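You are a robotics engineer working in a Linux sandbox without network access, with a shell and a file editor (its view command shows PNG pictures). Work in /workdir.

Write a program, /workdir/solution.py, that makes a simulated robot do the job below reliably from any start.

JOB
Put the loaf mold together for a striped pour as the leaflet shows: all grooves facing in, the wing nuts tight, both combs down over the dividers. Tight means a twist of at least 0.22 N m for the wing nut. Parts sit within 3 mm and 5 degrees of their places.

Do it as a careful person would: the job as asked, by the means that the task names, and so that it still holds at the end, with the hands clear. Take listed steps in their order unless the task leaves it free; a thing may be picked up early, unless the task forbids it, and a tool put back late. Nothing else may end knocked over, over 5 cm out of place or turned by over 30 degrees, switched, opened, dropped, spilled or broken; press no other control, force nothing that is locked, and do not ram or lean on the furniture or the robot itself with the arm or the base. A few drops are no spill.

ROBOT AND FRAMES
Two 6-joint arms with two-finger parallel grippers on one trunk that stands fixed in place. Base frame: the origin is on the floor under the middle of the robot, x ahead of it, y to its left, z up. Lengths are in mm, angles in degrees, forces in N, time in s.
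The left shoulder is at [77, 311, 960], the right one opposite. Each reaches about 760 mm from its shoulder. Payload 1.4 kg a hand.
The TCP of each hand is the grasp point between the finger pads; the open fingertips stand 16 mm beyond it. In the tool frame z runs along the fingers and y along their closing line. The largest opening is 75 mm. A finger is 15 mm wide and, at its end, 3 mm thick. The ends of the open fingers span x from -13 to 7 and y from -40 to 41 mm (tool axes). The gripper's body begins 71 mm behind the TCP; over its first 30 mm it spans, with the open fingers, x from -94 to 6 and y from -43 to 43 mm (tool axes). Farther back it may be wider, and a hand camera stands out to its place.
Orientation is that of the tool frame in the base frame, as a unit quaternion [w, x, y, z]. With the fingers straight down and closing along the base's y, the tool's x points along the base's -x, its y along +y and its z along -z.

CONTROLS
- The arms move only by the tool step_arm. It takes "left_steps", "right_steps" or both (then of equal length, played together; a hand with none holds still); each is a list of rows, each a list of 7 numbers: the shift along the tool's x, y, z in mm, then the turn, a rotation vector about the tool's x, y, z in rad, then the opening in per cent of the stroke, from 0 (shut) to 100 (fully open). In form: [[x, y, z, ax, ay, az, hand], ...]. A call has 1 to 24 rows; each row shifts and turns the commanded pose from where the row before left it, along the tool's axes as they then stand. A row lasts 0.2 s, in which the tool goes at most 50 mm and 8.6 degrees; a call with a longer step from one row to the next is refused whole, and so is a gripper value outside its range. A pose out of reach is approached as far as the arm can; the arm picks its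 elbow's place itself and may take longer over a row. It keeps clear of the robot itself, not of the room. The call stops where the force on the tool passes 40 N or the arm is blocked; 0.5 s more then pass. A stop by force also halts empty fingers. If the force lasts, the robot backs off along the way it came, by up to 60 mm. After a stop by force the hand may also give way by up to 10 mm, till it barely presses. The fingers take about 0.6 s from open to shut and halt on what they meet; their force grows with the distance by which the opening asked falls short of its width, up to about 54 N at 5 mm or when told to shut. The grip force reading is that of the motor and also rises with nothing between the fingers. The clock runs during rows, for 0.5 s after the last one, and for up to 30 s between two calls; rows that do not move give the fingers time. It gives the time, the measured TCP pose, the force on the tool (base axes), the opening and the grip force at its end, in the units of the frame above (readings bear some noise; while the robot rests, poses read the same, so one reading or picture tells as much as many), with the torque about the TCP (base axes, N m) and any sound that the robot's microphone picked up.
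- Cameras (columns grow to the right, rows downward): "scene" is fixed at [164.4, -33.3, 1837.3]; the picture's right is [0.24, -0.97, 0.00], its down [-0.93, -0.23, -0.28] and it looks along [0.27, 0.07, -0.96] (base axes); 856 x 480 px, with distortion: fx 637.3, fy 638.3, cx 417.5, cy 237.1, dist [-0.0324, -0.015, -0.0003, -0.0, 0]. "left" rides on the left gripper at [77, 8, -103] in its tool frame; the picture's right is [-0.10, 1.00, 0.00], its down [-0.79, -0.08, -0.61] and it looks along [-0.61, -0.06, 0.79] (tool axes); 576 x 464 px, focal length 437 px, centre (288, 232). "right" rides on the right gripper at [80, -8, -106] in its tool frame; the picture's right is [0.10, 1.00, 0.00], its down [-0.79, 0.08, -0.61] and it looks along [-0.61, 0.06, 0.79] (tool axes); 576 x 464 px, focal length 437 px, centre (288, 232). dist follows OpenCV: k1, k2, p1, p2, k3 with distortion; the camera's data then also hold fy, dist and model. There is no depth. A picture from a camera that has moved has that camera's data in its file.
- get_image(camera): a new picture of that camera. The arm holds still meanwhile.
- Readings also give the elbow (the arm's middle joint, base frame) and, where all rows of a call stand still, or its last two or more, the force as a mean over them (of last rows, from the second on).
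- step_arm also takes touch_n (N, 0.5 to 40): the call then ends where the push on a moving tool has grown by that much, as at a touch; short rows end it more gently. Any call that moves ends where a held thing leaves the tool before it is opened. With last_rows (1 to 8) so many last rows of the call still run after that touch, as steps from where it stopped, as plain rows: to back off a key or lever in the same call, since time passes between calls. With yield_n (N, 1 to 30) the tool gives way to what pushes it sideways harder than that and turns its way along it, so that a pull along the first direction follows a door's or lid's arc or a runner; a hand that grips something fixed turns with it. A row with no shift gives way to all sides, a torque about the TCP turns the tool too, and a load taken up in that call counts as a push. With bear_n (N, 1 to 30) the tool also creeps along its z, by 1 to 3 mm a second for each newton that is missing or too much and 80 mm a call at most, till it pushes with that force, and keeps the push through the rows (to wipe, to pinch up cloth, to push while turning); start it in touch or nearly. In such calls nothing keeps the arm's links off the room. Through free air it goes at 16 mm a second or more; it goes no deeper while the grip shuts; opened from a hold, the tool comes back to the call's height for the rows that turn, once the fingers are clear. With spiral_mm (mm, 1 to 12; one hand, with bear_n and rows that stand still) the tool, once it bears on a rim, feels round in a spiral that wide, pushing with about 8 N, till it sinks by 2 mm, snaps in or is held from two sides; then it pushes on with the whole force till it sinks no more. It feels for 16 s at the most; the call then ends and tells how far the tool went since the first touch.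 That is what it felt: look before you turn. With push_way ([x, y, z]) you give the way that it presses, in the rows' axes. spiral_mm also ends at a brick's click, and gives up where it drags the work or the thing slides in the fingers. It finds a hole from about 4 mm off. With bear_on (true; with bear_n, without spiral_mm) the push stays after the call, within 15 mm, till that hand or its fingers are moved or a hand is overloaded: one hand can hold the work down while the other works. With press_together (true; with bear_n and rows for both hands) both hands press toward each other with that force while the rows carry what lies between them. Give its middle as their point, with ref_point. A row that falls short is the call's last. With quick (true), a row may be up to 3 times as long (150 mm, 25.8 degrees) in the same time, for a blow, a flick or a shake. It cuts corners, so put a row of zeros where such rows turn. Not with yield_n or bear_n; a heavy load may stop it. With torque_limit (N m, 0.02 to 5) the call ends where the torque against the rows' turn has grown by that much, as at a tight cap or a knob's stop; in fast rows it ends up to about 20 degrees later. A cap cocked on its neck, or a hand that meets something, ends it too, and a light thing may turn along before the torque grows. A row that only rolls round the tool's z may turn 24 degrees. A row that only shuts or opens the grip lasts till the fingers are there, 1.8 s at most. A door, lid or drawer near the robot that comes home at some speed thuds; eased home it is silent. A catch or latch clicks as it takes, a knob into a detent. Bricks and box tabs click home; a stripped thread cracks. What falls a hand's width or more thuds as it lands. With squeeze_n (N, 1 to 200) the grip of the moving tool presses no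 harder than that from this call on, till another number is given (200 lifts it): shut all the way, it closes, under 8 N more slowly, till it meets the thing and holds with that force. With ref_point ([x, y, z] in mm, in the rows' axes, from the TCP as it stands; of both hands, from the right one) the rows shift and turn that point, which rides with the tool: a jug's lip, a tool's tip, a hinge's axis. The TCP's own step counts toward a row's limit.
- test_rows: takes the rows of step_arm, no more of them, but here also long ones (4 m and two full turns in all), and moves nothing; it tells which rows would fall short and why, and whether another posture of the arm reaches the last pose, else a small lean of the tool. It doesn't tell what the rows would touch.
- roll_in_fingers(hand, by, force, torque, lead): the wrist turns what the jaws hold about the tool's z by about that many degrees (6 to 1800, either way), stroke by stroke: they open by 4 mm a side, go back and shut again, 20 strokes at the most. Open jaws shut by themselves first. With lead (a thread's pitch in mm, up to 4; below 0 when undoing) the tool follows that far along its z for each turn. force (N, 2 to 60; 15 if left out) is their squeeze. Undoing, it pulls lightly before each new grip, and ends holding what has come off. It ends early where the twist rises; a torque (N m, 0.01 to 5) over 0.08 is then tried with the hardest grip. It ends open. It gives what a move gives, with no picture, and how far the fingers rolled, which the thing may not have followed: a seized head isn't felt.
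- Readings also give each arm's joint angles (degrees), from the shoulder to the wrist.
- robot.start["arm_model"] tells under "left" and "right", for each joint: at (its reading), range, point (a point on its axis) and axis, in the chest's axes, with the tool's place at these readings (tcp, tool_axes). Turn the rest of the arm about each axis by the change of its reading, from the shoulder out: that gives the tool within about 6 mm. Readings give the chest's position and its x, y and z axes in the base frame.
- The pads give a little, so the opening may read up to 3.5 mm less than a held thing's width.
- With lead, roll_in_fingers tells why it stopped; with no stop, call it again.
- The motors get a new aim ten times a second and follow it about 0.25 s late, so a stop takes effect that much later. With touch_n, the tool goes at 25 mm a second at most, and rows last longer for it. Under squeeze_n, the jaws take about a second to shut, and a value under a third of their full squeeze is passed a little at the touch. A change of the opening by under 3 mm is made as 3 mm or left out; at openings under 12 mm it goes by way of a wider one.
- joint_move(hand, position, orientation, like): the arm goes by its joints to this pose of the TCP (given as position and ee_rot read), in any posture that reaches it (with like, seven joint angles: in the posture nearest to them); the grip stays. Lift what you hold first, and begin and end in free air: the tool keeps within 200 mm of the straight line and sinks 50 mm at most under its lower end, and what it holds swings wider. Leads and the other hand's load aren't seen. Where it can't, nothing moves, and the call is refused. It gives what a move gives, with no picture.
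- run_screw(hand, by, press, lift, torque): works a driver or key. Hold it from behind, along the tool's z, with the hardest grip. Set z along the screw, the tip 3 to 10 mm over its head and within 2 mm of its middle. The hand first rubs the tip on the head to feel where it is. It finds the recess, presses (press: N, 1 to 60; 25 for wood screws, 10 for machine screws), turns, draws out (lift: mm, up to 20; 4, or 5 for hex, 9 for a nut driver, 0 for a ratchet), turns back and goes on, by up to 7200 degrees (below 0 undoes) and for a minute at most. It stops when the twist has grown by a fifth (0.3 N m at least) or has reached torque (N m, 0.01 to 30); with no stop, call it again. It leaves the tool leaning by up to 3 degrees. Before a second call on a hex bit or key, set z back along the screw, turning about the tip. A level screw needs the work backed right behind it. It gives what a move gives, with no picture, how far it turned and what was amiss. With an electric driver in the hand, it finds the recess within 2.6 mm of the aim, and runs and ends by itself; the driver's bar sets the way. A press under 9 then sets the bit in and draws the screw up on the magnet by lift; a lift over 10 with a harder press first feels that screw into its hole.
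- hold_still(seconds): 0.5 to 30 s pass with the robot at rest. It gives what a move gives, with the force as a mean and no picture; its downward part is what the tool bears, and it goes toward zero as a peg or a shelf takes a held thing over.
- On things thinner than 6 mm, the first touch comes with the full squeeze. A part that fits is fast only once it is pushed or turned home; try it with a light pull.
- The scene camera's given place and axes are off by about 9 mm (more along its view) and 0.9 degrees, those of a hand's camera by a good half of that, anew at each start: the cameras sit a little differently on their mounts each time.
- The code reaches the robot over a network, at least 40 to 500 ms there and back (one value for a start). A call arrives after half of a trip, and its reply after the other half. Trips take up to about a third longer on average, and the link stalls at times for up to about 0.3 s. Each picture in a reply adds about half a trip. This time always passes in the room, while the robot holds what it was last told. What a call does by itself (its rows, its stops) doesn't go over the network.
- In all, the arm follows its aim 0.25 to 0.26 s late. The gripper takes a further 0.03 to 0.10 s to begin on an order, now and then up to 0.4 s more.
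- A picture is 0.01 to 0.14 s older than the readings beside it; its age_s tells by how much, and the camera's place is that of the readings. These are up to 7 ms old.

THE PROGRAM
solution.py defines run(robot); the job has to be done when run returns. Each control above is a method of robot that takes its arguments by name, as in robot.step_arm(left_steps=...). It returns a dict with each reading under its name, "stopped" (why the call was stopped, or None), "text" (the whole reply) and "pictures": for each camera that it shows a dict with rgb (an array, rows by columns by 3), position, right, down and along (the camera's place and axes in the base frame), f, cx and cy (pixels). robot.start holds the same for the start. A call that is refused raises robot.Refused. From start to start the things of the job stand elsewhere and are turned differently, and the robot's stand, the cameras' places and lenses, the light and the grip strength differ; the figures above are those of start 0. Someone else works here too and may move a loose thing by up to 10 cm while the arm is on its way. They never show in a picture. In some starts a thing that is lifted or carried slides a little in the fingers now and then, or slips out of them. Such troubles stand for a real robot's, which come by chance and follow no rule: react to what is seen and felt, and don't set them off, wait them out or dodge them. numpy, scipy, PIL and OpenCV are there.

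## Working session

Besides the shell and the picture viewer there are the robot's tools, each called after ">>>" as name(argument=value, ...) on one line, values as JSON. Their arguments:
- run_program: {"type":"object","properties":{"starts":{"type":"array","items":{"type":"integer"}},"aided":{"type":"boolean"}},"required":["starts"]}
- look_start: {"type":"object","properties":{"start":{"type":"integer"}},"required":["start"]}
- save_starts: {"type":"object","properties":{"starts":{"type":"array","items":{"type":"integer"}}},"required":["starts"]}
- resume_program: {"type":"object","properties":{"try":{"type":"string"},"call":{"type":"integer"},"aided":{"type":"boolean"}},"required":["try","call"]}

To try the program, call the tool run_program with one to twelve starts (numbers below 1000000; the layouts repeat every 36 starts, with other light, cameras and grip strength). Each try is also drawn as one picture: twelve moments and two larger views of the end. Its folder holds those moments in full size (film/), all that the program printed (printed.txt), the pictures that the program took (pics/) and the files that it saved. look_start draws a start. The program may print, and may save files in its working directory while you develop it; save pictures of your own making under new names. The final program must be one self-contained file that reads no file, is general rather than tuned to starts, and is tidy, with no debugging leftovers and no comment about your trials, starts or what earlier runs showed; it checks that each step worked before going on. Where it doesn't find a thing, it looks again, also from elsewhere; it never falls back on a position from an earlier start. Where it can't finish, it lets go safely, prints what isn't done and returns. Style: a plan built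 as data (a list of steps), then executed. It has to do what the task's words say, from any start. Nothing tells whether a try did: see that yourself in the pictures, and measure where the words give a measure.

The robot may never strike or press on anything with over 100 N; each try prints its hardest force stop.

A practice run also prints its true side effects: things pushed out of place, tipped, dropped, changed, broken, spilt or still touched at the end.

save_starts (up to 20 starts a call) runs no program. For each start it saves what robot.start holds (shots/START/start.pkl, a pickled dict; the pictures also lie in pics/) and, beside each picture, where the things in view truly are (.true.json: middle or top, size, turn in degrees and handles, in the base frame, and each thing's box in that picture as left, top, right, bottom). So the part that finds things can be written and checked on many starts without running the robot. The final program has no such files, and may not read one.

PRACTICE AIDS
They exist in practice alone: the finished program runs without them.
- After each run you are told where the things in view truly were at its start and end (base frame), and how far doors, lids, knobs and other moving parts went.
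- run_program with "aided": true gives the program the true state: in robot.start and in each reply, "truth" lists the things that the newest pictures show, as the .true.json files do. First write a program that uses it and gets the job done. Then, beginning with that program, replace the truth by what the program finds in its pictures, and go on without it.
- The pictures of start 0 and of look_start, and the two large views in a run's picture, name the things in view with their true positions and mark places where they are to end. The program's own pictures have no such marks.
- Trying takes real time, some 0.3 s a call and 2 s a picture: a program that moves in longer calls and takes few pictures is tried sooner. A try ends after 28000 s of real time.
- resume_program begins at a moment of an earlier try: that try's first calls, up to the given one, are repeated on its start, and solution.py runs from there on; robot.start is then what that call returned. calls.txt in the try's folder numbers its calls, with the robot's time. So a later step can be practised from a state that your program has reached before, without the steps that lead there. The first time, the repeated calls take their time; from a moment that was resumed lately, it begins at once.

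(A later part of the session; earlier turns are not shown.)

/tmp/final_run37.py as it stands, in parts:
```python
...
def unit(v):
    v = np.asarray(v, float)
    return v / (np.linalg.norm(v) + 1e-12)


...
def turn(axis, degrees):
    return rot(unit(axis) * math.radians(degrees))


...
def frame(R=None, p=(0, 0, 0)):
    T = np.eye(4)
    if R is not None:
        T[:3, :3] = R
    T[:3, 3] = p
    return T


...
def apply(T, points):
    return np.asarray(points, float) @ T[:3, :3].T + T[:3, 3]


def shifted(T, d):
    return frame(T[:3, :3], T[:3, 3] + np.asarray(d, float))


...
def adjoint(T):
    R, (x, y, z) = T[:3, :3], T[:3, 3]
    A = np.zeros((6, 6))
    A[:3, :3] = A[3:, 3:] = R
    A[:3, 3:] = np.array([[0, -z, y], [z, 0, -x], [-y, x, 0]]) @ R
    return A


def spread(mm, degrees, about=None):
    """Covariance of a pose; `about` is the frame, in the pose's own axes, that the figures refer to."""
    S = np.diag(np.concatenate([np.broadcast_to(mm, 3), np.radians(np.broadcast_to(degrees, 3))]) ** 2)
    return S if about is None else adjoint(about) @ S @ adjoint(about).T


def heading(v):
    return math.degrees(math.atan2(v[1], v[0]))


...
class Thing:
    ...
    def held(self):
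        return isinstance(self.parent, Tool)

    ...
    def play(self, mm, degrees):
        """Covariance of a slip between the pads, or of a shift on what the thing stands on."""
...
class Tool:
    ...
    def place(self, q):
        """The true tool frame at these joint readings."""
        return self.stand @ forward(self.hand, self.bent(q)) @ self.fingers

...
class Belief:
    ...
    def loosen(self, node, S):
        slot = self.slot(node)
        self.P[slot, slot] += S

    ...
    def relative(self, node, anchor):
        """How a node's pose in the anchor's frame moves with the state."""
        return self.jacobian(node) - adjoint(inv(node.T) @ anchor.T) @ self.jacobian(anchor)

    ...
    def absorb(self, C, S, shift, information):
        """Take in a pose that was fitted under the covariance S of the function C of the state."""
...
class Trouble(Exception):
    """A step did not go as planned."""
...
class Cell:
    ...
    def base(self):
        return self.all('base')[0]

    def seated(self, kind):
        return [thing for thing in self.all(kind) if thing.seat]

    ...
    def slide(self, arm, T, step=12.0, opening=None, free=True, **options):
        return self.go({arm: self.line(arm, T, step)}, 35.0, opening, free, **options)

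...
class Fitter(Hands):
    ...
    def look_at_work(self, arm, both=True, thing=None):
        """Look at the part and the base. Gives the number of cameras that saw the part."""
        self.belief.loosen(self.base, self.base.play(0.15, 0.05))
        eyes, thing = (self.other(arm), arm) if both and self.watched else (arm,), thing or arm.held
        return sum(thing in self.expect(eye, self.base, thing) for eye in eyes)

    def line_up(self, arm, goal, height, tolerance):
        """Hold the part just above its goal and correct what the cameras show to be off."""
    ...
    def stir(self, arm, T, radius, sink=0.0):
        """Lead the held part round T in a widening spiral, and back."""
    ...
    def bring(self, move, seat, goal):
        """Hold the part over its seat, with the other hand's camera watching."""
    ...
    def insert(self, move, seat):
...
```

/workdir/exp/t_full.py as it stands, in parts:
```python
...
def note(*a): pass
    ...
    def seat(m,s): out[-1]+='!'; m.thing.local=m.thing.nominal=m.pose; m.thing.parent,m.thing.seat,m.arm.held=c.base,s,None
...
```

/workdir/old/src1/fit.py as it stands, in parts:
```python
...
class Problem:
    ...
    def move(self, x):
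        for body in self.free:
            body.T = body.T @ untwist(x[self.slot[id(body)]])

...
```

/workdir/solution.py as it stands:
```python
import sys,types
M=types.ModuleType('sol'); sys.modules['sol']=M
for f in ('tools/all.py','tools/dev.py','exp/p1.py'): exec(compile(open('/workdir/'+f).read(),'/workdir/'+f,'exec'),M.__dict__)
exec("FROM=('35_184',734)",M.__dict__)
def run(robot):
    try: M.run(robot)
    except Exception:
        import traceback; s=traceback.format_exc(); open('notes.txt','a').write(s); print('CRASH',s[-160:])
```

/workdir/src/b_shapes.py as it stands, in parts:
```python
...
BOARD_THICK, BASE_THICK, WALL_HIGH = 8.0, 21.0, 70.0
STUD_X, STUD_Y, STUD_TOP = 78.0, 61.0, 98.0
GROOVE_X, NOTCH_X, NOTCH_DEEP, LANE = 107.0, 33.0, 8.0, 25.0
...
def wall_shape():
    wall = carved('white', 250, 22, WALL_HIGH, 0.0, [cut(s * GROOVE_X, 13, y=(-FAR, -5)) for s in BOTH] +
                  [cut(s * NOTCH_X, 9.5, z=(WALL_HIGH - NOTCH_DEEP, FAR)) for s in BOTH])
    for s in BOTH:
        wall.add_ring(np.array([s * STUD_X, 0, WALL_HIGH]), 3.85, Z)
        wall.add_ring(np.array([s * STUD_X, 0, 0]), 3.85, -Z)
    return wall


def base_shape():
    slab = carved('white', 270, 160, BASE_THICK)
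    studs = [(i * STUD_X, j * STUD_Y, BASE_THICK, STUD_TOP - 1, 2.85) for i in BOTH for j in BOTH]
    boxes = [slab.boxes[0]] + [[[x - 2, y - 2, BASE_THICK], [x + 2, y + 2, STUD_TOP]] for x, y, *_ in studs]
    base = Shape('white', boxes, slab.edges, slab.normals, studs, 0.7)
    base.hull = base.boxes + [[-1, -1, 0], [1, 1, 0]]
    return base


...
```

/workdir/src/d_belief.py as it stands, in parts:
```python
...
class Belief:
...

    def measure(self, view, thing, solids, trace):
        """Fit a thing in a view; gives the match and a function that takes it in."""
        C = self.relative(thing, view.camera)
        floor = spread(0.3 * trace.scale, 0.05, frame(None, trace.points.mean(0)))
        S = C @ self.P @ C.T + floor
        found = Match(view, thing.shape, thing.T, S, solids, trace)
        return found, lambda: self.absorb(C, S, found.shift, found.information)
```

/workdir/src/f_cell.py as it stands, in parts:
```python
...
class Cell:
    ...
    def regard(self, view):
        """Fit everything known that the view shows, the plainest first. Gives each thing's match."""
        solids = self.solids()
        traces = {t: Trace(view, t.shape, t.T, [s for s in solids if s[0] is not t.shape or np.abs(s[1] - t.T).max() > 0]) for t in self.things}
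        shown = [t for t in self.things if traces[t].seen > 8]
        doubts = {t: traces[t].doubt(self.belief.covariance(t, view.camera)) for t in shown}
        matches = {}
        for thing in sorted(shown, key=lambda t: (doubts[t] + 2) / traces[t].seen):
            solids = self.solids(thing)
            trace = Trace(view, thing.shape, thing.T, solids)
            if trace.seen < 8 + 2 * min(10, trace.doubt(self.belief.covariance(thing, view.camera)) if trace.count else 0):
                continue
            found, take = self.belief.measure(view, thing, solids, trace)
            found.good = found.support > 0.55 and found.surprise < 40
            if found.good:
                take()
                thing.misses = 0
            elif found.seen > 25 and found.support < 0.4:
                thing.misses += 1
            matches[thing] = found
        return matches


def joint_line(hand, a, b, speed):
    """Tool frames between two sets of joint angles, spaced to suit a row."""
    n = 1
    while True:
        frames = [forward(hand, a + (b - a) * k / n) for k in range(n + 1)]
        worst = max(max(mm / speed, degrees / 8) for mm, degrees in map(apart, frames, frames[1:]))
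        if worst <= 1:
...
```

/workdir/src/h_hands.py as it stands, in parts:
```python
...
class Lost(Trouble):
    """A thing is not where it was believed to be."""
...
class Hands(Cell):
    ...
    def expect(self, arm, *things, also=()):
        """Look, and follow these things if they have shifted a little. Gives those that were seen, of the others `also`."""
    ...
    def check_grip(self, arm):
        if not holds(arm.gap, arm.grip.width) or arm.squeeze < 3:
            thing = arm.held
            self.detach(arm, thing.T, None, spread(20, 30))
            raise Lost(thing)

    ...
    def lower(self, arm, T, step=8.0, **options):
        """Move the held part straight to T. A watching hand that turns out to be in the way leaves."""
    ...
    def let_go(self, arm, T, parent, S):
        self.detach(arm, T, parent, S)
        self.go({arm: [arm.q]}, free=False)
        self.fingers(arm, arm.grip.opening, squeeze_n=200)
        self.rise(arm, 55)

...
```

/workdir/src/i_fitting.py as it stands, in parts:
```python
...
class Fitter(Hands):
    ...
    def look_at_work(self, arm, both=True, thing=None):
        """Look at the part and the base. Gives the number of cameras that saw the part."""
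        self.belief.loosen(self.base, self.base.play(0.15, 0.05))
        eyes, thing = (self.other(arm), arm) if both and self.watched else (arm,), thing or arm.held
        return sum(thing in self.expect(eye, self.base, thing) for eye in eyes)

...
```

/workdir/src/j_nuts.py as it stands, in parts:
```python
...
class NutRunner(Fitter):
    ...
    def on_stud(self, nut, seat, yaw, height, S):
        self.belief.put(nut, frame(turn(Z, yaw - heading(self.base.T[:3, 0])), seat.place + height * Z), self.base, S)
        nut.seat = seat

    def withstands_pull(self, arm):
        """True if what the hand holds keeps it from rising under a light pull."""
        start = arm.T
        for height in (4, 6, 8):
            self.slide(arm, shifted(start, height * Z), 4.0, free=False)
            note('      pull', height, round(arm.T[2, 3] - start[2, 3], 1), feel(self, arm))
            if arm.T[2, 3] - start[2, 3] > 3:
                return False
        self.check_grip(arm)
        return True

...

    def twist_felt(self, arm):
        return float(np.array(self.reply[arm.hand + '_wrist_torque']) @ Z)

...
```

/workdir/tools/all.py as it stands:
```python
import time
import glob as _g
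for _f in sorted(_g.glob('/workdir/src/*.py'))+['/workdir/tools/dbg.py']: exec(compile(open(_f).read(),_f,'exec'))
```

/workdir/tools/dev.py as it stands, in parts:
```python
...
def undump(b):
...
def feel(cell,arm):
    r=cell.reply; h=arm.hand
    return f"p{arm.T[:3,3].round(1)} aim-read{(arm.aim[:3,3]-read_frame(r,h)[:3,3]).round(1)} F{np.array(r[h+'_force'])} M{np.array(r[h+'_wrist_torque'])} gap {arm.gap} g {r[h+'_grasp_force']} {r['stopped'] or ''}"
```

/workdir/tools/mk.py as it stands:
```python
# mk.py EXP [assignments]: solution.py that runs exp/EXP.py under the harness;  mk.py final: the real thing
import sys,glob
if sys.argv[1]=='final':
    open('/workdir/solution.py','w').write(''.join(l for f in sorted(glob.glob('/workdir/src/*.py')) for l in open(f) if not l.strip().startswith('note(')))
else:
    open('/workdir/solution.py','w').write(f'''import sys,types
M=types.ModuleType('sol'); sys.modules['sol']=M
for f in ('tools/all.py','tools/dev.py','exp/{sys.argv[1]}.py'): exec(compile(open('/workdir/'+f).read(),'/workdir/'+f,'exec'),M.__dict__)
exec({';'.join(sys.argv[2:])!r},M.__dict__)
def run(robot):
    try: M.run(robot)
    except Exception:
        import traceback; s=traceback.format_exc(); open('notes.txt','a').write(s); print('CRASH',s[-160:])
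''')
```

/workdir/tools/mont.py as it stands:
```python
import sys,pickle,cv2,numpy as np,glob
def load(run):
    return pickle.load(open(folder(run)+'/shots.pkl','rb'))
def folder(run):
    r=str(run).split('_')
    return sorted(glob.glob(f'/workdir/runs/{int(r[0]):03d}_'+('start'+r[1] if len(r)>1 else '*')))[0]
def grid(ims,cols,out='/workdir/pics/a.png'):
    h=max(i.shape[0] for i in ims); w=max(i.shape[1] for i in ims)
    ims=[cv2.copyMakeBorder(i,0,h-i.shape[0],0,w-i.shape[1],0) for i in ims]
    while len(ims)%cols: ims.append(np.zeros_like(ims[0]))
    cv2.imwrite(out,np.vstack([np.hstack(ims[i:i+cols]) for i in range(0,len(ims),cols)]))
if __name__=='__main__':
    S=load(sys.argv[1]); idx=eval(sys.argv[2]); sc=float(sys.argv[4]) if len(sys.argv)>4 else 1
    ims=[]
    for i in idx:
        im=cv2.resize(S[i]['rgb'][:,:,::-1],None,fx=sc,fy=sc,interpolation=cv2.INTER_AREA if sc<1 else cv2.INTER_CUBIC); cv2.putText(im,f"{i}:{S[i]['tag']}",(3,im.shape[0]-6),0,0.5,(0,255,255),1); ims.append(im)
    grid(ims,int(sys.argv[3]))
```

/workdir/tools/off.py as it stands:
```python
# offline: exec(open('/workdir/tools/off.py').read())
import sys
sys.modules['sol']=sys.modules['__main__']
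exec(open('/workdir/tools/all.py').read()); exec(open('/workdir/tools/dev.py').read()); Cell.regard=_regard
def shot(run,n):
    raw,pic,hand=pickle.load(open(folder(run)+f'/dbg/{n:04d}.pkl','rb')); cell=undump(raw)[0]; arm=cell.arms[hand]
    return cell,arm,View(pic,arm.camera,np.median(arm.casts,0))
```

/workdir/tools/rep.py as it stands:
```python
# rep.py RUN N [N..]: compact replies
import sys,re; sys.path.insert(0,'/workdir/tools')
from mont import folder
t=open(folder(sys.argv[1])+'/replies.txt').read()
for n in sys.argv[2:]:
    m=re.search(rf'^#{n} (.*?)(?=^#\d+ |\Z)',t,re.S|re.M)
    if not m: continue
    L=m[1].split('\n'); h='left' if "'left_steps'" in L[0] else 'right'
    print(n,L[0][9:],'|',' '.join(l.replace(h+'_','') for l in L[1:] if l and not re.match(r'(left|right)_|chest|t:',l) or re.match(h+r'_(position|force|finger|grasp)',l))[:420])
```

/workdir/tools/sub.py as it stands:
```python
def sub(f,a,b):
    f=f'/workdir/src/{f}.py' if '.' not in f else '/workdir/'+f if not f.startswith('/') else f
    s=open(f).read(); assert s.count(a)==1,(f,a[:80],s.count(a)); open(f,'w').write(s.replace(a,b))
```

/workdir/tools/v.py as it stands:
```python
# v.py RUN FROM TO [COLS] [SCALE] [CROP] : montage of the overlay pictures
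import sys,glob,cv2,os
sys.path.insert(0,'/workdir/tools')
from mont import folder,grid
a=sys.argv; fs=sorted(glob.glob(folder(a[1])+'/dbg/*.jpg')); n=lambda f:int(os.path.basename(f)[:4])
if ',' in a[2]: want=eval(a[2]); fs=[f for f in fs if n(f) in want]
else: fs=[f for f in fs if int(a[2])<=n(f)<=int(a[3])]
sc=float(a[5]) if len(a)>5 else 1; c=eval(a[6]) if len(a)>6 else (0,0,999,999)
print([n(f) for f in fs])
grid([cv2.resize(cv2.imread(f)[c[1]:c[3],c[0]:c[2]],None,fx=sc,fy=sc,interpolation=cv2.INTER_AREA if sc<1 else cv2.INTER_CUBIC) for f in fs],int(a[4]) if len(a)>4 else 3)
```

```bash
cd /workdir; cat > /tmp/e3.py <<'E'
import sys; sys.path.insert(0,'/workdir/tools')
from sub import sub
s=open('/workdir/src/j_nuts.py').read()
a=s.index("    def withstands_pull"); b=s.index("    def twist_felt")
s=s[:a]+'''    def stays_on(self, arm, goal):
        """Push the held nut to either side. True if the camera shows that the stud keeps it in its place."""
        nut, start, offsets = arm.held, arm.T, []
        way = unit(start[:3, 1] * [1, 1, 0])
        for side in BOTH:
            self.slide(arm, shifted(start, 6 * side * way - 2.5 * Z), 4.0, free=False)
            self.check_grip(arm)
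            self.belief.loosen(nut, nut.play(0.5, 6))
            if not self.look_at_work(arm, False):
                return False
            offsets.append((nut.T - goal())[:3, 3])
        middle = np.mean(offsets, 0)
        note('   shaken', round((offsets[1] - offsets[0]) @ way, 2), middle, feel(self, arm))
        return abs((offsets[1] - offsets[0]) @ way) < 1.5 and np.linalg.norm(middle[:2]) < 3.5 and middle[2] < 1

    def start_nut(self, move, seat):
        """Set the nut on the stud and stir it until the thread has taken it."""
        arm, nut = move.arm, move.thing
        note('START', seat.name)

        def goal():
            return self.base.T @ move.pose @ frame(turn(Z, heading((inv(self.base.T @ move.pose) @ nut.T)[:3, 0])))

        self.bring(move, seat, self.base.T @ move.pose)
        for attempt in range(3):
            self.line_up(arm, goal, 3 + attempt, 0.7)
            for radius in (0, 3 + 0.5 * attempt, 4.5 + 0.5 * attempt):
                self.lower(arm, shifted(goal(), -3 * Z), 2.0, free=False)
                if radius:
                    self.stir(arm, shifted(goal(), -3 * Z), radius)
                if self.stays_on(arm, goal):
                    return self.leave_on(arm, seat)
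        raise Trouble('a nut does not take on its thread')

    def leave_on(self, arm, seat):
        nut, yaw = arm.held, heading(arm.held.T[:3, 0])
        self.let_go(arm, nut.T, self.base, spread(1, 1))
        self.on_stud(nut, seat, yaw, -0.7, spread([0.15, 0.15, 0.6], [0.3, 0.3, 10]))
        self.belief.loosen(self.base, self.base.play(0.7, 0.3))
        if not self.look_at_work(arm, True, nut):
            raise Lost(nut)
        note('   started', nut.local[:3, 3] - seat.place)

'''+s[b:]
open('/workdir/src/j_nuts.py','w').write(s)
sub('i_fitting','''        """Look at the part and the base. Gives the number of cameras that saw the part."""
''','''        """Look at the part and the base. True if the part was seen."""
''')
sub('i_fitting','return sum(thing in self.expect(eye, self.base, thing) for eye in eyes)','return any([thing in self.expect(eye, self.base, thing) for eye in eyes])')
sub('d_belief','''    def measure(self, view, thing, solids, trace):''','''    def confine(self, thing, point, place, play):
        """A point of a thing cannot be farther to the side of a place on its parent than the play between them."""
        miss = (place - apply(thing.local, point)) * [1, 1, 0]
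        excess = np.linalg.norm(miss) - play
        if excess > 0:
            C = (unit(miss) @ thing.local[:3, :3] @ adjoint(frame(None, -point))[:3] @ self.relative(thing, thing.parent))[None]
            self.absorb(C, C @ self.P @ C.T, [excess], np.zeros((1, 1)))

    def measure(self, view, thing, solids, trace):''')
sub('f_cell','''            matches[thing] = found
        return matches
''','''            matches[thing] = found
        self.keep_on_studs()
        return matches

    def keep_on_studs(self):
        """The studs run through the holes in the fitted walls."""
        for wall in self.seated('wall'):
            for point in np.array([[x, 0, z] for x in (-STUD_X, STUD_X) for z in (0, WALL_HIGH)]):
                self.belief.confine(wall, point, apply(wall.nominal, point), HOLE_RADIUS - STUD_RADIUS)
''')
sub('b_shapes','WALL_HIGH]), 3.85, Z)','WALL_HIGH]), HOLE_RADIUS, Z)')
sub('b_shapes','0, 0]), 3.85, -Z)','0, 0]), HOLE_RADIUS, -Z)')
sub('b_shapes','STUD_TOP - 1, 2.85)','STUD_TOP - 1, STUD_RADIUS)')
sub('b_shapes','STUD_X, STUD_Y, STUD_TOP = 78.0, 61.0, 98.0','STUD_X, STUD_Y, STUD_TOP, STUD_RADIUS, HOLE_RADIUS = 78.0, 61.0, 98.0, 2.85, 3.85')
E
python /tmp/e3.py; cat > exp/t_conf.py <<'E'
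import sys; sys.path.insert(0,'/workdir/tools'); A=sys.argv[1:]
exec(open('/workdir/tools/off.py').read())
from mont import folder
class Q(Job): pass
cell=undump(pickle.load(open(folder('38_184')+'/dbg/0752.pkl','rb'))[0])[0]
def st(): return [dT(w.nominal,w.local) for w in cell.seated('wall')]
W=[w.T.copy() for w in cell.seated('wall')]; B=cell.base.T.copy(); Ts=[a.T.copy() for a in cell.arms.values()]
print(st()); cell.keep_on_studs(); print(st()); print('base',dT(B,cell.base.T),'walls',[dT(a,w.T) for a,w in zip(W,cell.seated('wall'))],'arms',[dT(T,a.T) for T,a in zip(Ts,cell.arms.values())])
E
python exp/t_conf.py
```

```text
[array([-0.58, -0.28, -0.22,  0.32, -0.02,  0.03]), array([-0.72,  0.72, -0.5 , -1.01, -0.32,  0.24])]
[array([-0.78,  0.75, -0.5 ,  0.07, -0.12,  0.04]), array([-0.39, -0.47, -0.34, -0.68, -0.24,  0.3 ])]
base [ 0.22 -0.81  0.02  0.23  0.09  0.01] walls [array([ 0.04,  0.13, -0.01, -0.02, -0.01,  0.01]), array([ 0.07, -0.29, -0.07,  0.1 , -0.01,  0.06])] arms [array([ 0.05, -0.02, -0.03, -0.01, -0.  , -0.  ]), array([-0.02, -0.04, -0.07,  0.06,  0.1 ,  0.01])]
```

```bash
cd /workdir; python tools/mk.py j1 "FROM=('35_184',734)" "STOP=11"
```

```text
(no output)
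```

>>> resume_program(try="035_start184", call=734)

```text
start 184: the program ran to its end; ended at 1759 s after 344 calls; force stops 0; side effects: none; picture: runs/039_start184/film.png
truly, at the start (base frame, mm): mold base middle [502.0, 29.0, 789.0], turned 17.0 degrees; long wall middle [503.0, 548.0, 751.0], turned -168.0 degrees; grooved end plate middle [591.0, 324.0, 783.0], turned -87.0 degrees; long wall middle [523.0, 394.0, 783.0], turned 3.0 degrees; grooved end plate middle [461.0, 318.0, 783.0], turned -87.0 degrees; divider middle [560.0, -164.0, 790.0], turned 0.0 degrees; divider middle [560.0, -204.0, 790.0], turned 0.0 degrees; divider middle [560.0, -244.0, 790.0], turned 0.0 degrees; spacer comb middle [574.0, -300.0, 767.0], turned -90.0 degrees; spacer comb middle [574.0, -345.0, 767.0], turned -90.0 degrees; wing nut middle [621.0, -388.0, 750.0], turned -93.0 degrees; wing nut middle [457.0, -294.0, 755.0], turned 142.0 degrees; wing nut middle [378.0, -184.0, 747.0], turned -155.0 degrees; wing nut middle [471.0, -392.0, 747.0], turned 150.0 degrees; mold wall board middle [524.0, 366.0, 750.0], turned -87.0 degrees; mold divider board middle [535.0, -260.0, 754.0], turned -90.0 degrees
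truly, at the end (base frame, mm): mold base middle [397.0, 27.0, 789.0], turned 82.0 degrees; long wall middle [456.0, 18.0, 796.0], turned -98.0 degrees; grooved end plate middle [411.0, 132.0, 796.0], turned 82.0 degrees; long wall middle [336.0, 35.0, 796.0], turned 82.0 degrees; grooved end plate middle [382.0, -79.0, 796.0], turned -98.0 degrees; divider middle [560.0, -164.0, 790.0], turned 0.0 degrees; divider middle [560.0, -204.0, 790.0], turned 0.0 degrees; divider middle [560.0, -244.0, 790.0], turned 0.0 degrees; spacer comb middle [574.0, -300.0, 767.0], turned -90.0 degrees; spacer comb middle [574.0, -345.0, 767.0], turned -90.0 degrees; wing nut middle [347.0, 113.0, 840.0], turned 3.0 degrees; wing nut middle [368.0, -44.0, 767.0], turned -88.0 degrees; wing nut middle [446.0, -59.0, 846.0], turned -25.0 degrees; mold divider board middle [535.0, -260.0, 754.0], turned -90.0 degrees; loaf mold leaflet middle [839.0, 4.0, 873.0], turned -99.0 degrees
```

```bash
cd /workdir; tools/m 39_184 0 2000 | grep -v "stroke\|wind\|at grip\|lifted" | cut -c1-130 | head -80
```

```text
[734] STEP 8 start wing nut 1 cpu 0
[734] TAKE nut right [ 411.99 -453.81 749.81] lean 4 [ 0. 0. -1.] 35.0
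[744] shut p[ 412.2 -454.9 758.2] F[ 1.2 -0.1 0.4] gap 34.4 g 17.9 
[746] in hand [ 0.06 -1.66 0.73 0.67 -0.36 0.23]
[746] START wing nut 1
[755] line up [ 0.35 0.17 4.19 -0.17 -0.06 -0. ] 0.39
[760] shaken 0.91 [-0.9 -0.18 -2.09] p[336. 113.8 855.5] F[-2.8 -2.9 -1. ] gap 34.4 g 18.1 
[765] follow base 0.51 False
[765] follow base 0.86 [-0.28 7.35 -0.07 -0.15 0.14 0.22]
[765] started [ 0.16 -0.21 -1.43]
[765] STEP 9 tighten wing nut 1 cpu 3
[765] TIGHTEN wing nut 1 left 0 -115 70 115
[768] follow nut 0.93 [-4.66 3.87 0.38 0.08 0.02 -0.28]
[771] wings 1.1 skew 0 height -1.02 roll -19 gap 34.0
[782] wings 0.8 skew 0 height -1.81 roll 70 gap 34.0
[788] follow base 0.85 [ 0.24 -0.81 0. 0.11 -0.01 -0.05]
[791] wings 1.8 skew 0 height -2.45 roll 70 gap 34.0
[799] wings 1.6 skew 0 height -2.96 roll 71 gap 34.0
[807] wings 1.6 skew 0 height -3.49 roll 71 gap 34.0
[815] wings 1.6 skew 0 height -3.98 roll 70 gap 34.0
[823] wings 1.2 skew -1 height -4.54 roll 71 gap 34.0
[831] wings 0.6 skew -1 height -5.08 roll 71 gap 34.0
[838] wings 1.1 skew -1 height -5.54 roll 71 gap 34.0
[845] wings 1.7 skew 0 height -6.03 roll 70 gap 34.0
[853] wings 0.5 skew -1 height -6.48 roll 70 gap 34.0
[860] wings 1.1 skew -1 height -6.99 roll 71 gap 34.0
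[870] wings 1.3 skew 0 height -7.52 roll 70 gap 34.0
[879] wings 1.2 skew 0 height -7.81 roll 51 gap 13.5
[893] tight -0.86
[893] STEP 10 start wing nut 2 cpu 6
[893] TAKE nut right [ 421.99 -346.85 757.73] lean 0 [-0. 0. -1.] 35.0
[907] shut p[ 423.2 -346. 768.2] F[-0.5 -0.3 0.3] gap 34.4 g 17.8 
[909] in hand [-0.29 0.39 -1.76 -0.92 0.9 0.2 ]
[909] START wing nut 2
[918] line up [-1.34 0.41 1.37 0.04 0.3 -0. ] 1.4
[920] line up [ 0.42 0.03 1.17 -0.01 -0.03 -0. ] 0.42
[925] shaken 1.51 [-0.65 0.29 -1. ] p[432.7 -58.1 859.6] F[0.9 1.5 1.5] gap 34.4 g 18.2 
[931] shaken 1.7 [-0.76 0.29 -0.76] p[432.5 -58.4 859.8] F[1.4 1.5 2.3] gap 34.4 g 18.1 
[937] follow base 0.95 [-0.63 1.25 0.21 0.02 0.18 0.06]
[937] shaken 1.81 [-0.85 0.28 -1.51] p[433.2 -58. 857.7] F[1.4 1.8 2. ] gap 34.4 g 18.6 
[940] line up [ 0.03 0.27 -1.31 -0.4 0.73 0. ] 0.27
[942] line up [-0.13 0.45 -1.19 0.04 0.58 -0. ] 0.47
[944] line up [-0.3 0.54 -0.99 0.09 0.7 -0. ] 0.62
[946] line up [ 4.03 -0.04 17.69 -0.15 -2.05 -0. ] 4.04
[949] follow base 0.87 [-0.4 0.77 -0.02 -0.18 -0.04 0.26]
[951] shaken -0.89 [ 0.45 -0.12 0.83] p[435.3 -57.7 859.9] F[1.9 1.6 0.7] gap 34.0 g 16.8 
[955] follow nut 0.6 False
[955] follow nut 0.63 False
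[956] follow nut 0.39 False
[956] follow nut 0.47 False
[956] TROUBLE lost sight of a nut
[956] RECOVER lost sight of a nut ['nut']
[960] cover ['nut']
[963] examine nut [ 435.44 -116.5 761.6 ]
[966] examine nut [322.67 120.85 761.6 ]
[968] cover ['nut']
[971] examine nut [319.22 -81.6 761.6 ]
[973] examine nut [496.78 126.53 761.6 ]
[975] cover ['nut']
[978] examine nut [374. -91.9 761.6]
[981] examine nut [326.72 -28.04 761.6 ]
[983] cover ['nut']
[985] examine nut [483.45 26.96 761.6 ]
[988] examine nut [444.59 -80.8 761.6 ]
[990] cover ['nut']
[992] examine nut [441.43 109.12 761.6 ]
[994] examine nut [435.09 2.44 761.6 ]
[996] cover ['nut']
[999] examine nut [322.72 113.98 761.6 ]
[1002] examine nut [525.65 45.7 761.6 ]
[1004] cover ['nut']
[1006] found nut [470.37 112.63 765.38] 82 0.08 0.84 27 4
[1006] examine nut [470.37 112.63 767.38]
[1009] examine nut [470.35 112.63 767.39]
[1012] examine nut [470.26 112.62 767.41]
[1015] examine nut [470.26 112.62 767.41]
[1018] examine nut [470.22 112.63 767.41]
[1021] dropped nut [469.69 111.89 764.45]
[1021] cover ['nut']
[1023] found nut [430.45 -61.93 842.91] 34 0.99 0.89 28 3
```

```bash
cd /workdir; python tools/v.py 39_184 '760,764,765,949,951,955' 0 3 0.8; grep "^\(75[5-9]\|76[0-8]\|94[0-9]\|95[0-6]\) " runs/039_start184/looks.txt | cut -c1-200; python tools/rep.py 39_184 945 947 948 950 952 953 954 | cut -c1-200
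```

```text
[760, 764, 765, 949, 951, 955]
755 start wing nut 1 wal14:0.88/206/9 bas0:0.79/171/6 pla8:0.90/155/2 nut6:0.82/92/0 wal9:0.87/84/6
758 start wing nut 1 bas0:0.72/173/6 wal14:0.86/191/53! pla8:0.83/157/30 nut6:0.87/93/0 wal9:0.81/86/13
760 start wing nut 1 wal14:0.89/199/11 bas0:0.91/174/5 pla8:0.88/160/4 nut6:0.86/93/0 wal9:0.85/86/6
764 start wing nut 1 wal9:0.98/159/1 wal14:0.94/186/6 bas0:0.79/112/4 pla7:0.94/93/0 div1:0.99/64/3 div11:1.00/58/1 div13:1.00/55/1 pla8:0.99/58/1 nut6:0.85/54/6 boa5:0.86/15/0 nut2:0.78/12/0 nut12:0.
765 start wing nut 1 wal14:0.90/224/4 wal9:0.89/161/4 bas0:0.51/143/3! pla8:0.90/131/1 nut6:0.86/68/2
768 tighten wing nut 1 wal14:0.22/163/13! bas0:0.78/162/4 wal9:0.21/165/7! pla8:0.64/140/19 nut6:0.37/74/0!
940 start wing nut 2 wal9:0.89/263/9 bas0:0.90/160/3 pla7:0.95/152/2 nut2:0.91/96/0 wal14:0.83/128/4 boa5:0.99/13/0
942 start wing nut 2 wal9:0.91/270/11 bas0:0.84/158/5 nut2:0.90/96/0 wal14:0.85/131/4 pla7:0.96/151/4 boa5:0.97/12/0 pla8:0.90/10/1
944 start wing nut 2 wal9:0.88/258/4 bas0:0.88/157/1 pla7:0.89/149/2 wal14:0.81/133/5 nut2:0.90/96/0 boa5:0.97/12/0 pla8:0.90/10/1
946 start wing nut 2 wal9:0.93/267/33 wal14:0.81/166/23 bas0:0.88/149/4 nut2:0.90/96/1 pla7:0.93/143/8 boa5:0.97/9/0
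949 start wing nut 2 wal9:0.87/244/5 bas0:0.54/158/5! wal14:0.84/134/19 pla7:0.92/148/9 nut2:0.89/97/4 boa5:0.45/14/7! pla8:0.87/10/2
951 start wing nut 2 wal9:0.89/269/25 bas0:0.61/158/9 wal14:0.86/133/8 pla7:0.94/150/10 nut2:0.85/99/0 boa5:0.60/15/14 pla8:0.88/10/0
955 start wing nut 2 wal9:0.95/171/2 wal14:0.98/176/11 pla7:0.98/106/10 div1:0.93/70/2 bas0:0.91/92/5 div13:0.96/55/0 boa5:0.97/47/0 pla8:0.98/35/3 nut6:0.91/31/1 div11:0.96/23/0 nut2:0.35/30/3!
956 start wing nut 2 wal9:0.95/248/6 wal14:0.93/202/10 bas0:0.89/122/2 pla7:0.91/130/5 nut6:0.86/41/7 nut2:0.29/71/2! pla8:0.80/15/1
945 {'right_steps': 1} | position: [448.8, -51.7, 880.3] force: [-0.4, 0.6, -0.1] finger_gap: 34.4 grasp_force: 18.4 right joints allow a turn about the tool's z of: [220.0, -20.0]
947 {'right_steps': 11} | position: [444.8, -54.1, 862.0] force: [-0.2, 0.2, -0.1] finger_gap: 34.4 grasp_force: 18.3 right joints allow a turn about the tool's z of: [220.0, -20.0]
948 {'right_steps': 2} | position: [447.5, -51.8, 862.8] force: [-1.5, -1.3, 0.4] finger_gap: 34.0 grasp_force: 17.0 right joints allow a turn about the tool's z of: [210.0, -20.0]
950 {'right_steps': 3} | position: [446.0, -53.3, 863.8] force: [1.9, 1.6, 0.7] finger_gap: 34.0 grasp_force: 16.8 right joints allow a turn about the tool's z of: [220.0, -20.0]
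952 {'right_steps': 1} | position: [444.7, -53.7, 864.4] force: [0.6, 1.0, -1.3] finger_gap: 34.0 grasp_force: 16.8 right joints allow a turn about the tool's z of: [220.0, -20.0]
953 {'right_steps': 4, 'squeeze_n': 200} | position: [444.6, -54.0, 864.1] force: [0.7, 0.5, 0.5] finger_gap: 48.1 grasp_force: 0.0 right joints allow a turn about the tool's z of: [220.0, -20.0]
954 {'right_steps': 5} | position: [443.8, -54.8, 920.4] force: [-0.2, 0.7, -0.3] finger_gap: 48.1 grasp_force: 0.1 right joints allow a turn about the tool's z of: [220.0, -20.0]
```

View /workdir/pics/a.png

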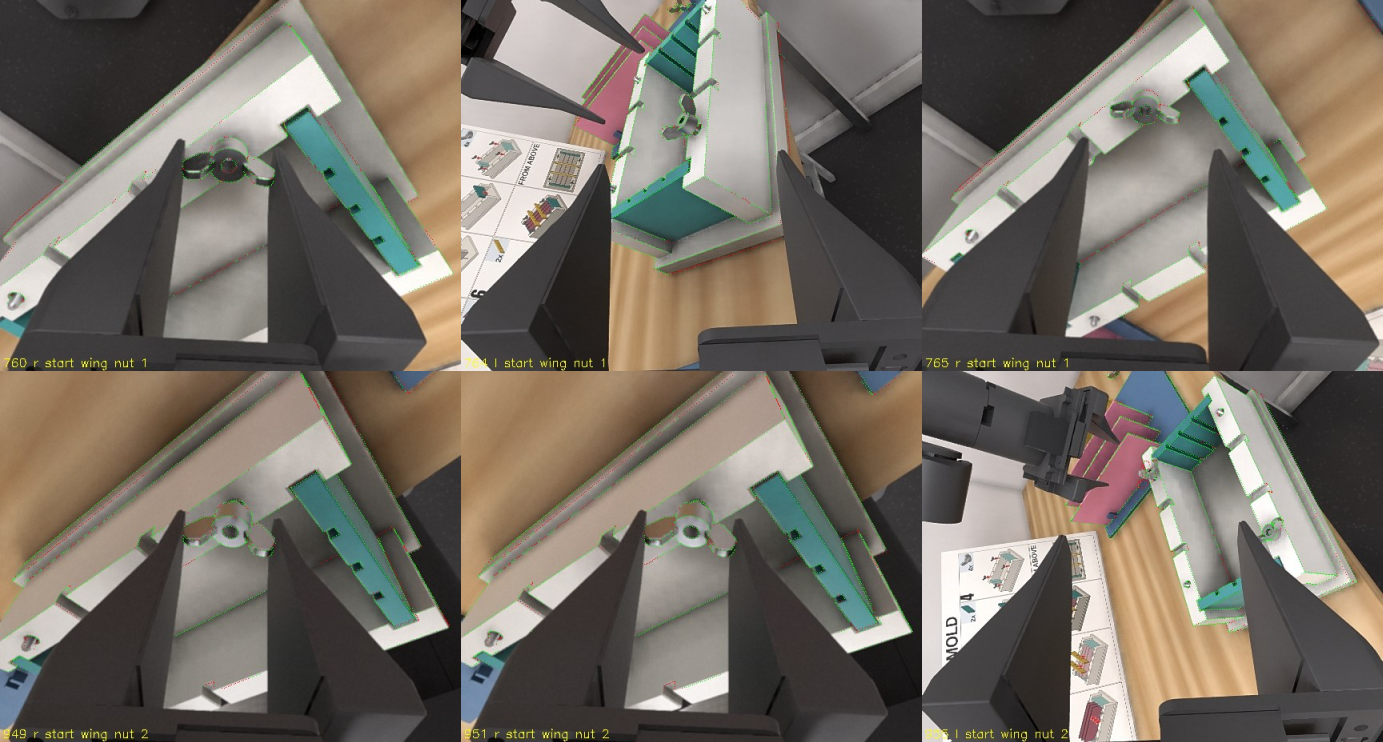

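```bash
cd /workdir; wc -l src/*.py; cat src/j_nuts.py
```

```text
   195 src/a_kin.py
   183 src/b_shapes.py
   303 src/c_fit.py
   198 src/d_belief.py
   177 src/e_space.py
   275 src/f_cell.py
   375 src/g_plan.py
   352 src/h_hands.py
   143 src/i_fitting.py
   189 src/j_nuts.py
   133 src/k_base.py
   351 src/l_survey.py
   215 src/z_job.py
  3089 total


# ---------------------------------------------------------------- the wing nuts

PITCH, THREAD = 1.0, STUD_TOP - WALL_TOP
WING_OPENING = 50.0
# The twist asked of a tight nut as the motors read it, their friction included.
TIGHT = 0.45
# Turned this far from the wing tips, the pads hold the hub and bear on the wings like a wrench.
ACROSS_HUB = 80


class Swing:
    """The half turn over which one arm can hold a nut on a stud by its wing tips.

    Rolls count counter-clockwise from the direction away from the shoulder. Far out, the hand leans about the tips."""

    def __init__(self, arm, stud, lean):
        self.arm, self.lean, self.away = arm, lean, heading(stud - shoulder(arm.hand))
        self.low, self.first, self.high, self.cost = -90, 90, 90, math.inf

    def pose(self, foot, roll):
        """The tool frame for a nut whose hub stands at `foot`."""
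        lean = -self.lean * math.cos(math.radians(roll))
        return pinch(foot + WING_TIPS, -Z, level(self.away + roll + 90), lean, 9.0, NUT_PAD)

    def roll_for(self, nut, offset):
        """The highest roll that puts the closing line `offset` degrees round from the wings."""
        top = self.high if offset else self.first + 8
        return top - (top + self.away + 90 - offset - heading(nut.T[:3, 0])) % 180

    def rate(self, space, stud):
        rolls, spare = np.arange(-115, 116, 5), []
        for roll in rolls:
            q = self.arm.tool.solve(self.pose(stud, roll))
            spare.append(slack(q) if slack(q) < 0 or roll % 15 else min(slack(q), space.room(q, WING_OPENING, None, 15)))
        windows = [min(spare[k - 38:k + 1]) for k in range(38, len(rolls))]
        best = int(np.argmax(windows))
        if windows[best] > 2:
            self.first, self.cost = rolls[38 + best] - 5, self.lean / 8 + 15 / windows[best]
            blocked = np.concatenate([[-120], rolls[np.array(spare) <= 2], [120]])
            self.low, self.high = blocked[blocked < self.first].max() + 5, blocked[blocked > self.first].min() - 5
        return self


class NutRunner(Fitter):
    """Starts the nuts on their studs and turns them tight."""

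    def swing(self, seat):
        stud, nuts = apply(self.base.T, seat.place), [nut for nut in self.all('nut') if nut.seat is seat]
        spaces = [self.space(arm, nuts, alone=True) for arm in self.arms.values()]
        return cheapest(Swing(space.arm, stud, lean).rate(space, stud) for space in spaces for lean in (0, 8, 16, 24))

    def on_stud(self, nut, seat, yaw, height, S):
        self.belief.put(nut, frame(turn(Z, yaw - heading(self.base.T[:3, 0])), seat.place + height * Z), self.base, S)
        nut.seat = seat

    def stays_on(self, arm, goal):
        """Push the held nut to either side. True if the camera shows that the stud keeps it in its place."""
        nut, start, offsets = arm.held, arm.T, []
        way = unit(start[:3, 1] * [1, 1, 0])
        for side in BOTH:
            self.slide(arm, shifted(start, 6 * side * way - 2.5 * Z), 4.0, free=False)
            self.check_grip(arm)
            self.belief.loosen(nut, nut.play(0.5, 6))
            if not self.look_at_work(arm, False):
                return False
            offsets.append((nut.T - goal())[:3, 3])
        middle = np.mean(offsets, 0)
        note('   shaken', round((offsets[1] - offsets[0]) @ way, 2), middle, feel(self, arm))
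        return abs((offsets[1] - offsets[0]) @ way) < 1.5 and np.linalg.norm(middle[:2]) < 3.5 and middle[2] < 1

    def start_nut(self, move, seat):
        """Set the nut on the stud and stir it until the thread has taken it."""
        arm, nut = move.arm, move.thing
        note('START', seat.name)

        def goal():
            return self.base.T @ move.pose @ frame(turn(Z, heading((inv(self.base.T @ move.pose) @ nut.T)[:3, 0])))

        self.bring(move, seat, self.base.T @ move.pose)
        for attempt in range(3):
            self.line_up(arm, goal, 3 + attempt, 0.7)
            for radius in (0, 3 + 0.5 * attempt, 4.5 + 0.5 * attempt):
                self.lower(arm, shifted(goal(), -3 * Z), 2.0, free=False)
                if radius:
                    self.stir(arm, shifted(goal(), -3 * Z), radius)
                if self.stays_on(arm, goal):
                    return self.leave_on(arm, seat)
        raise Trouble('a nut does not take on its thread')

    def leave_on(self, arm, seat):
        nut, yaw = arm.held, heading(arm.held.T[:3, 0])
        self.let_go(arm, nut.T, self.base, spread(1, 1))
        self.on_stud(nut, seat, yaw, -0.7, spread([0.15, 0.15, 0.6], [0.3, 0.3, 10]))
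        self.belief.loosen(self.base, self.base.play(0.7, 0.3))
        if not self.look_at_work(arm, True, nut):
            raise Lost(nut)
        note('   started', nut.local[:3, 3] - seat.place)

    def twist_felt(self, arm):
        return float(np.array(self.reply[arm.hand + '_wrist_torque']) @ Z)

    def roll(self, swing, nut, start, end, step, lift=0.0, press=0.0, **options):
        """Lead the hand round the nut from one roll to another. Gives the reason for a stop, or None."""
        rolls = np.linspace(start, end, max(1, math.ceil(abs(end - start) / step)) + 1)[1:]
        foot, arm = nut.T[:3, 3], swing.arm
        heights = [lift * math.sin(math.pi * (roll - start) / (end - start)) if lift else PITCH * (roll - start) / 360 - press for roll in rolls]
        return self.go({arm: [arm.tool.solve(swing.pose(foot + h * Z, roll)) for roll, h in zip(rolls, heights)]}, **options)

    def roll_of(self, swing):
        return wrap(heading(swing.arm.T[:3, 1]) - 90 - swing.away)

    def pinch_nut(self, swing, nut, offset, kind):
        """Shut the fingers on a nut, `offset` degrees round from its wing tips. Gives the roll at which that is."""
        arm, width = swing.arm, 2 * HUB_RADIUS if offset else WING_SPAN
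        for attempt in range(6):
            roll = swing.roll_for(nut, offset)
            if abs(roll - self.roll_of(swing)) > 12:
                self.roll(swing, nut, self.roll_of(swing), roll, 7.5, 4.0, opening=WING_OPENING)
            else:
                self.slide(arm, swing.pose(nut.T[:3, 3], roll), opening=WING_OPENING)
            self.belief.loosen(self.base, self.base.play(0.2, 0.1))
            self.expect(arm, self.base, nut)
            mm = apart(arm.T, swing.pose(nut.T[:3, 3], self.roll_of(swing)))[0]
            skew = wrap(heading(nut.T[:3, 0]) - heading(arm.T[:3, 1]) + offset, 180)
            if (mm < 2.0 and abs(skew) < 9) or attempt >= 3:
                self.shut(arm, kind)
                note('   wings', round(mm, 1), 'skew', round(skew), 'height', round(nut.local[2, 3] - STUD_TOP, 2), 'roll', round(roll), 'gap', arm.gap)
                if abs(arm.gap - width) < 5:
                    return self.roll_of(swing)
                self.fingers(arm, WING_OPENING)
                self.belief.loosen(nut, spread([0, 0, 0.3], [0, 0, 25]))
        raise Trouble('cannot get hold of the wings of a nut')

    def release_nut(self, swing, nut, offset, start):
        arm, turned = swing.arm, start - self.roll_of(swing)
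        self.on_stud(nut, nut.seat, heading(arm.T[:3, 1]) - offset, nut.local[2, 3] - STUD_TOP - PITCH * turned / 360,
                     spread([0.15, 0.15, 0.3], [0.3, 0.3, 8]))
        self.go({arm: [arm.q]}, free=False)
        self.fingers(arm, WING_OPENING, squeeze_n=200)

    def run_down(self, swing, nut):
        """Turn the nut by its wing tips, half a turn at a time, until it bears on the wall."""
        for _ in range(int(2 * THREAD / PITCH) + 10):
            roll = self.pinch_nut(swing, nut, 0, 'wings')
            left = nut.local[2, 3] - WALL_TOP
            stopped = self.roll(swing, nut, roll, max(swing.low + 5, swing.first - 180), 7.5 if left > 1.5 else 4.0,
                                press=2.5 if left > THREAD - 2 else 0.5, free=False, torque_limit=0.25)
            note('   stroke', round(self.roll_of(swing)), feel(self, swing.arm))
            resists = stopped or self.twist_felt(swing.arm) > 0.16
            self.release_nut(swing, nut, 0, roll)
            if resists and left < 1.5:
                return
        raise Trouble('a nut does not run down its thread')

    def wrench(self, swing, nut, offset):
        """Wind the nut on in small steps. True once it bears the twist that counts as tight."""
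        arm, tight = swing.arm, False
        if swing.roll_for(nut, offset) < swing.low + 15:
            return False
        start = self.pinch_nut(swing, nut, offset, 'wrench')
        while not tight and self.roll_of(swing) > max(swing.low, start - (90 if offset else 22)):
            aim = turned_about(arm.aim, turn(Z, -4), nut.T[:3, 3])
            if slack(inverse(arm.hand, aim)) < 0 or self.send({arm: [(aim, 0.0)] * 4}):
                break
            note('      wind', round(self.roll_of(swing), 1), feel(self, arm))
            tight = self.twist_felt(arm) > TIGHT
        self.release_nut(swing, nut, offset - 10 if offset else 0, start)
        return tight

    def tighten(self, seat):
        nut, swing = next(nut for nut in self.all('nut') if nut.seat is seat), self.swing(seat)
        if swing is None:
            raise Trouble(f'{seat.name} cannot be turned from here')
        arm = swing.arm
        note('TIGHTEN', seat.name, arm.hand, swing.lean, swing.low, swing.first, swing.high)
        poses = [swing.pose(nut.T[:3, 3], roll) for roll in range(swing.low, swing.high, 30)]
        self.reach(arm, shifted(swing.pose(nut.T[:3, 3], swing.roll_for(nut, 0)), 22 * Z), WING_OPENING, poses)
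        self.expect(arm, self.base, nut)
        for _ in range(3):
            self.run_down(swing, nut)
            if any(self.wrench(swing, nut, offset) for offset in (ACROSS_HUB, 0, ACROSS_HUB)):
                self.slide(arm, shifted(arm.T, 25 * Z))
                self.belief.loosen(self.base, self.base.play(1, 1))
                self.expect(arm, self.base, nut)
                note('   tight', round(nut.local[2, 3] - WALL_TOP, 2))
                return
        raise Trouble(f'{seat.name} does not get tight')
```

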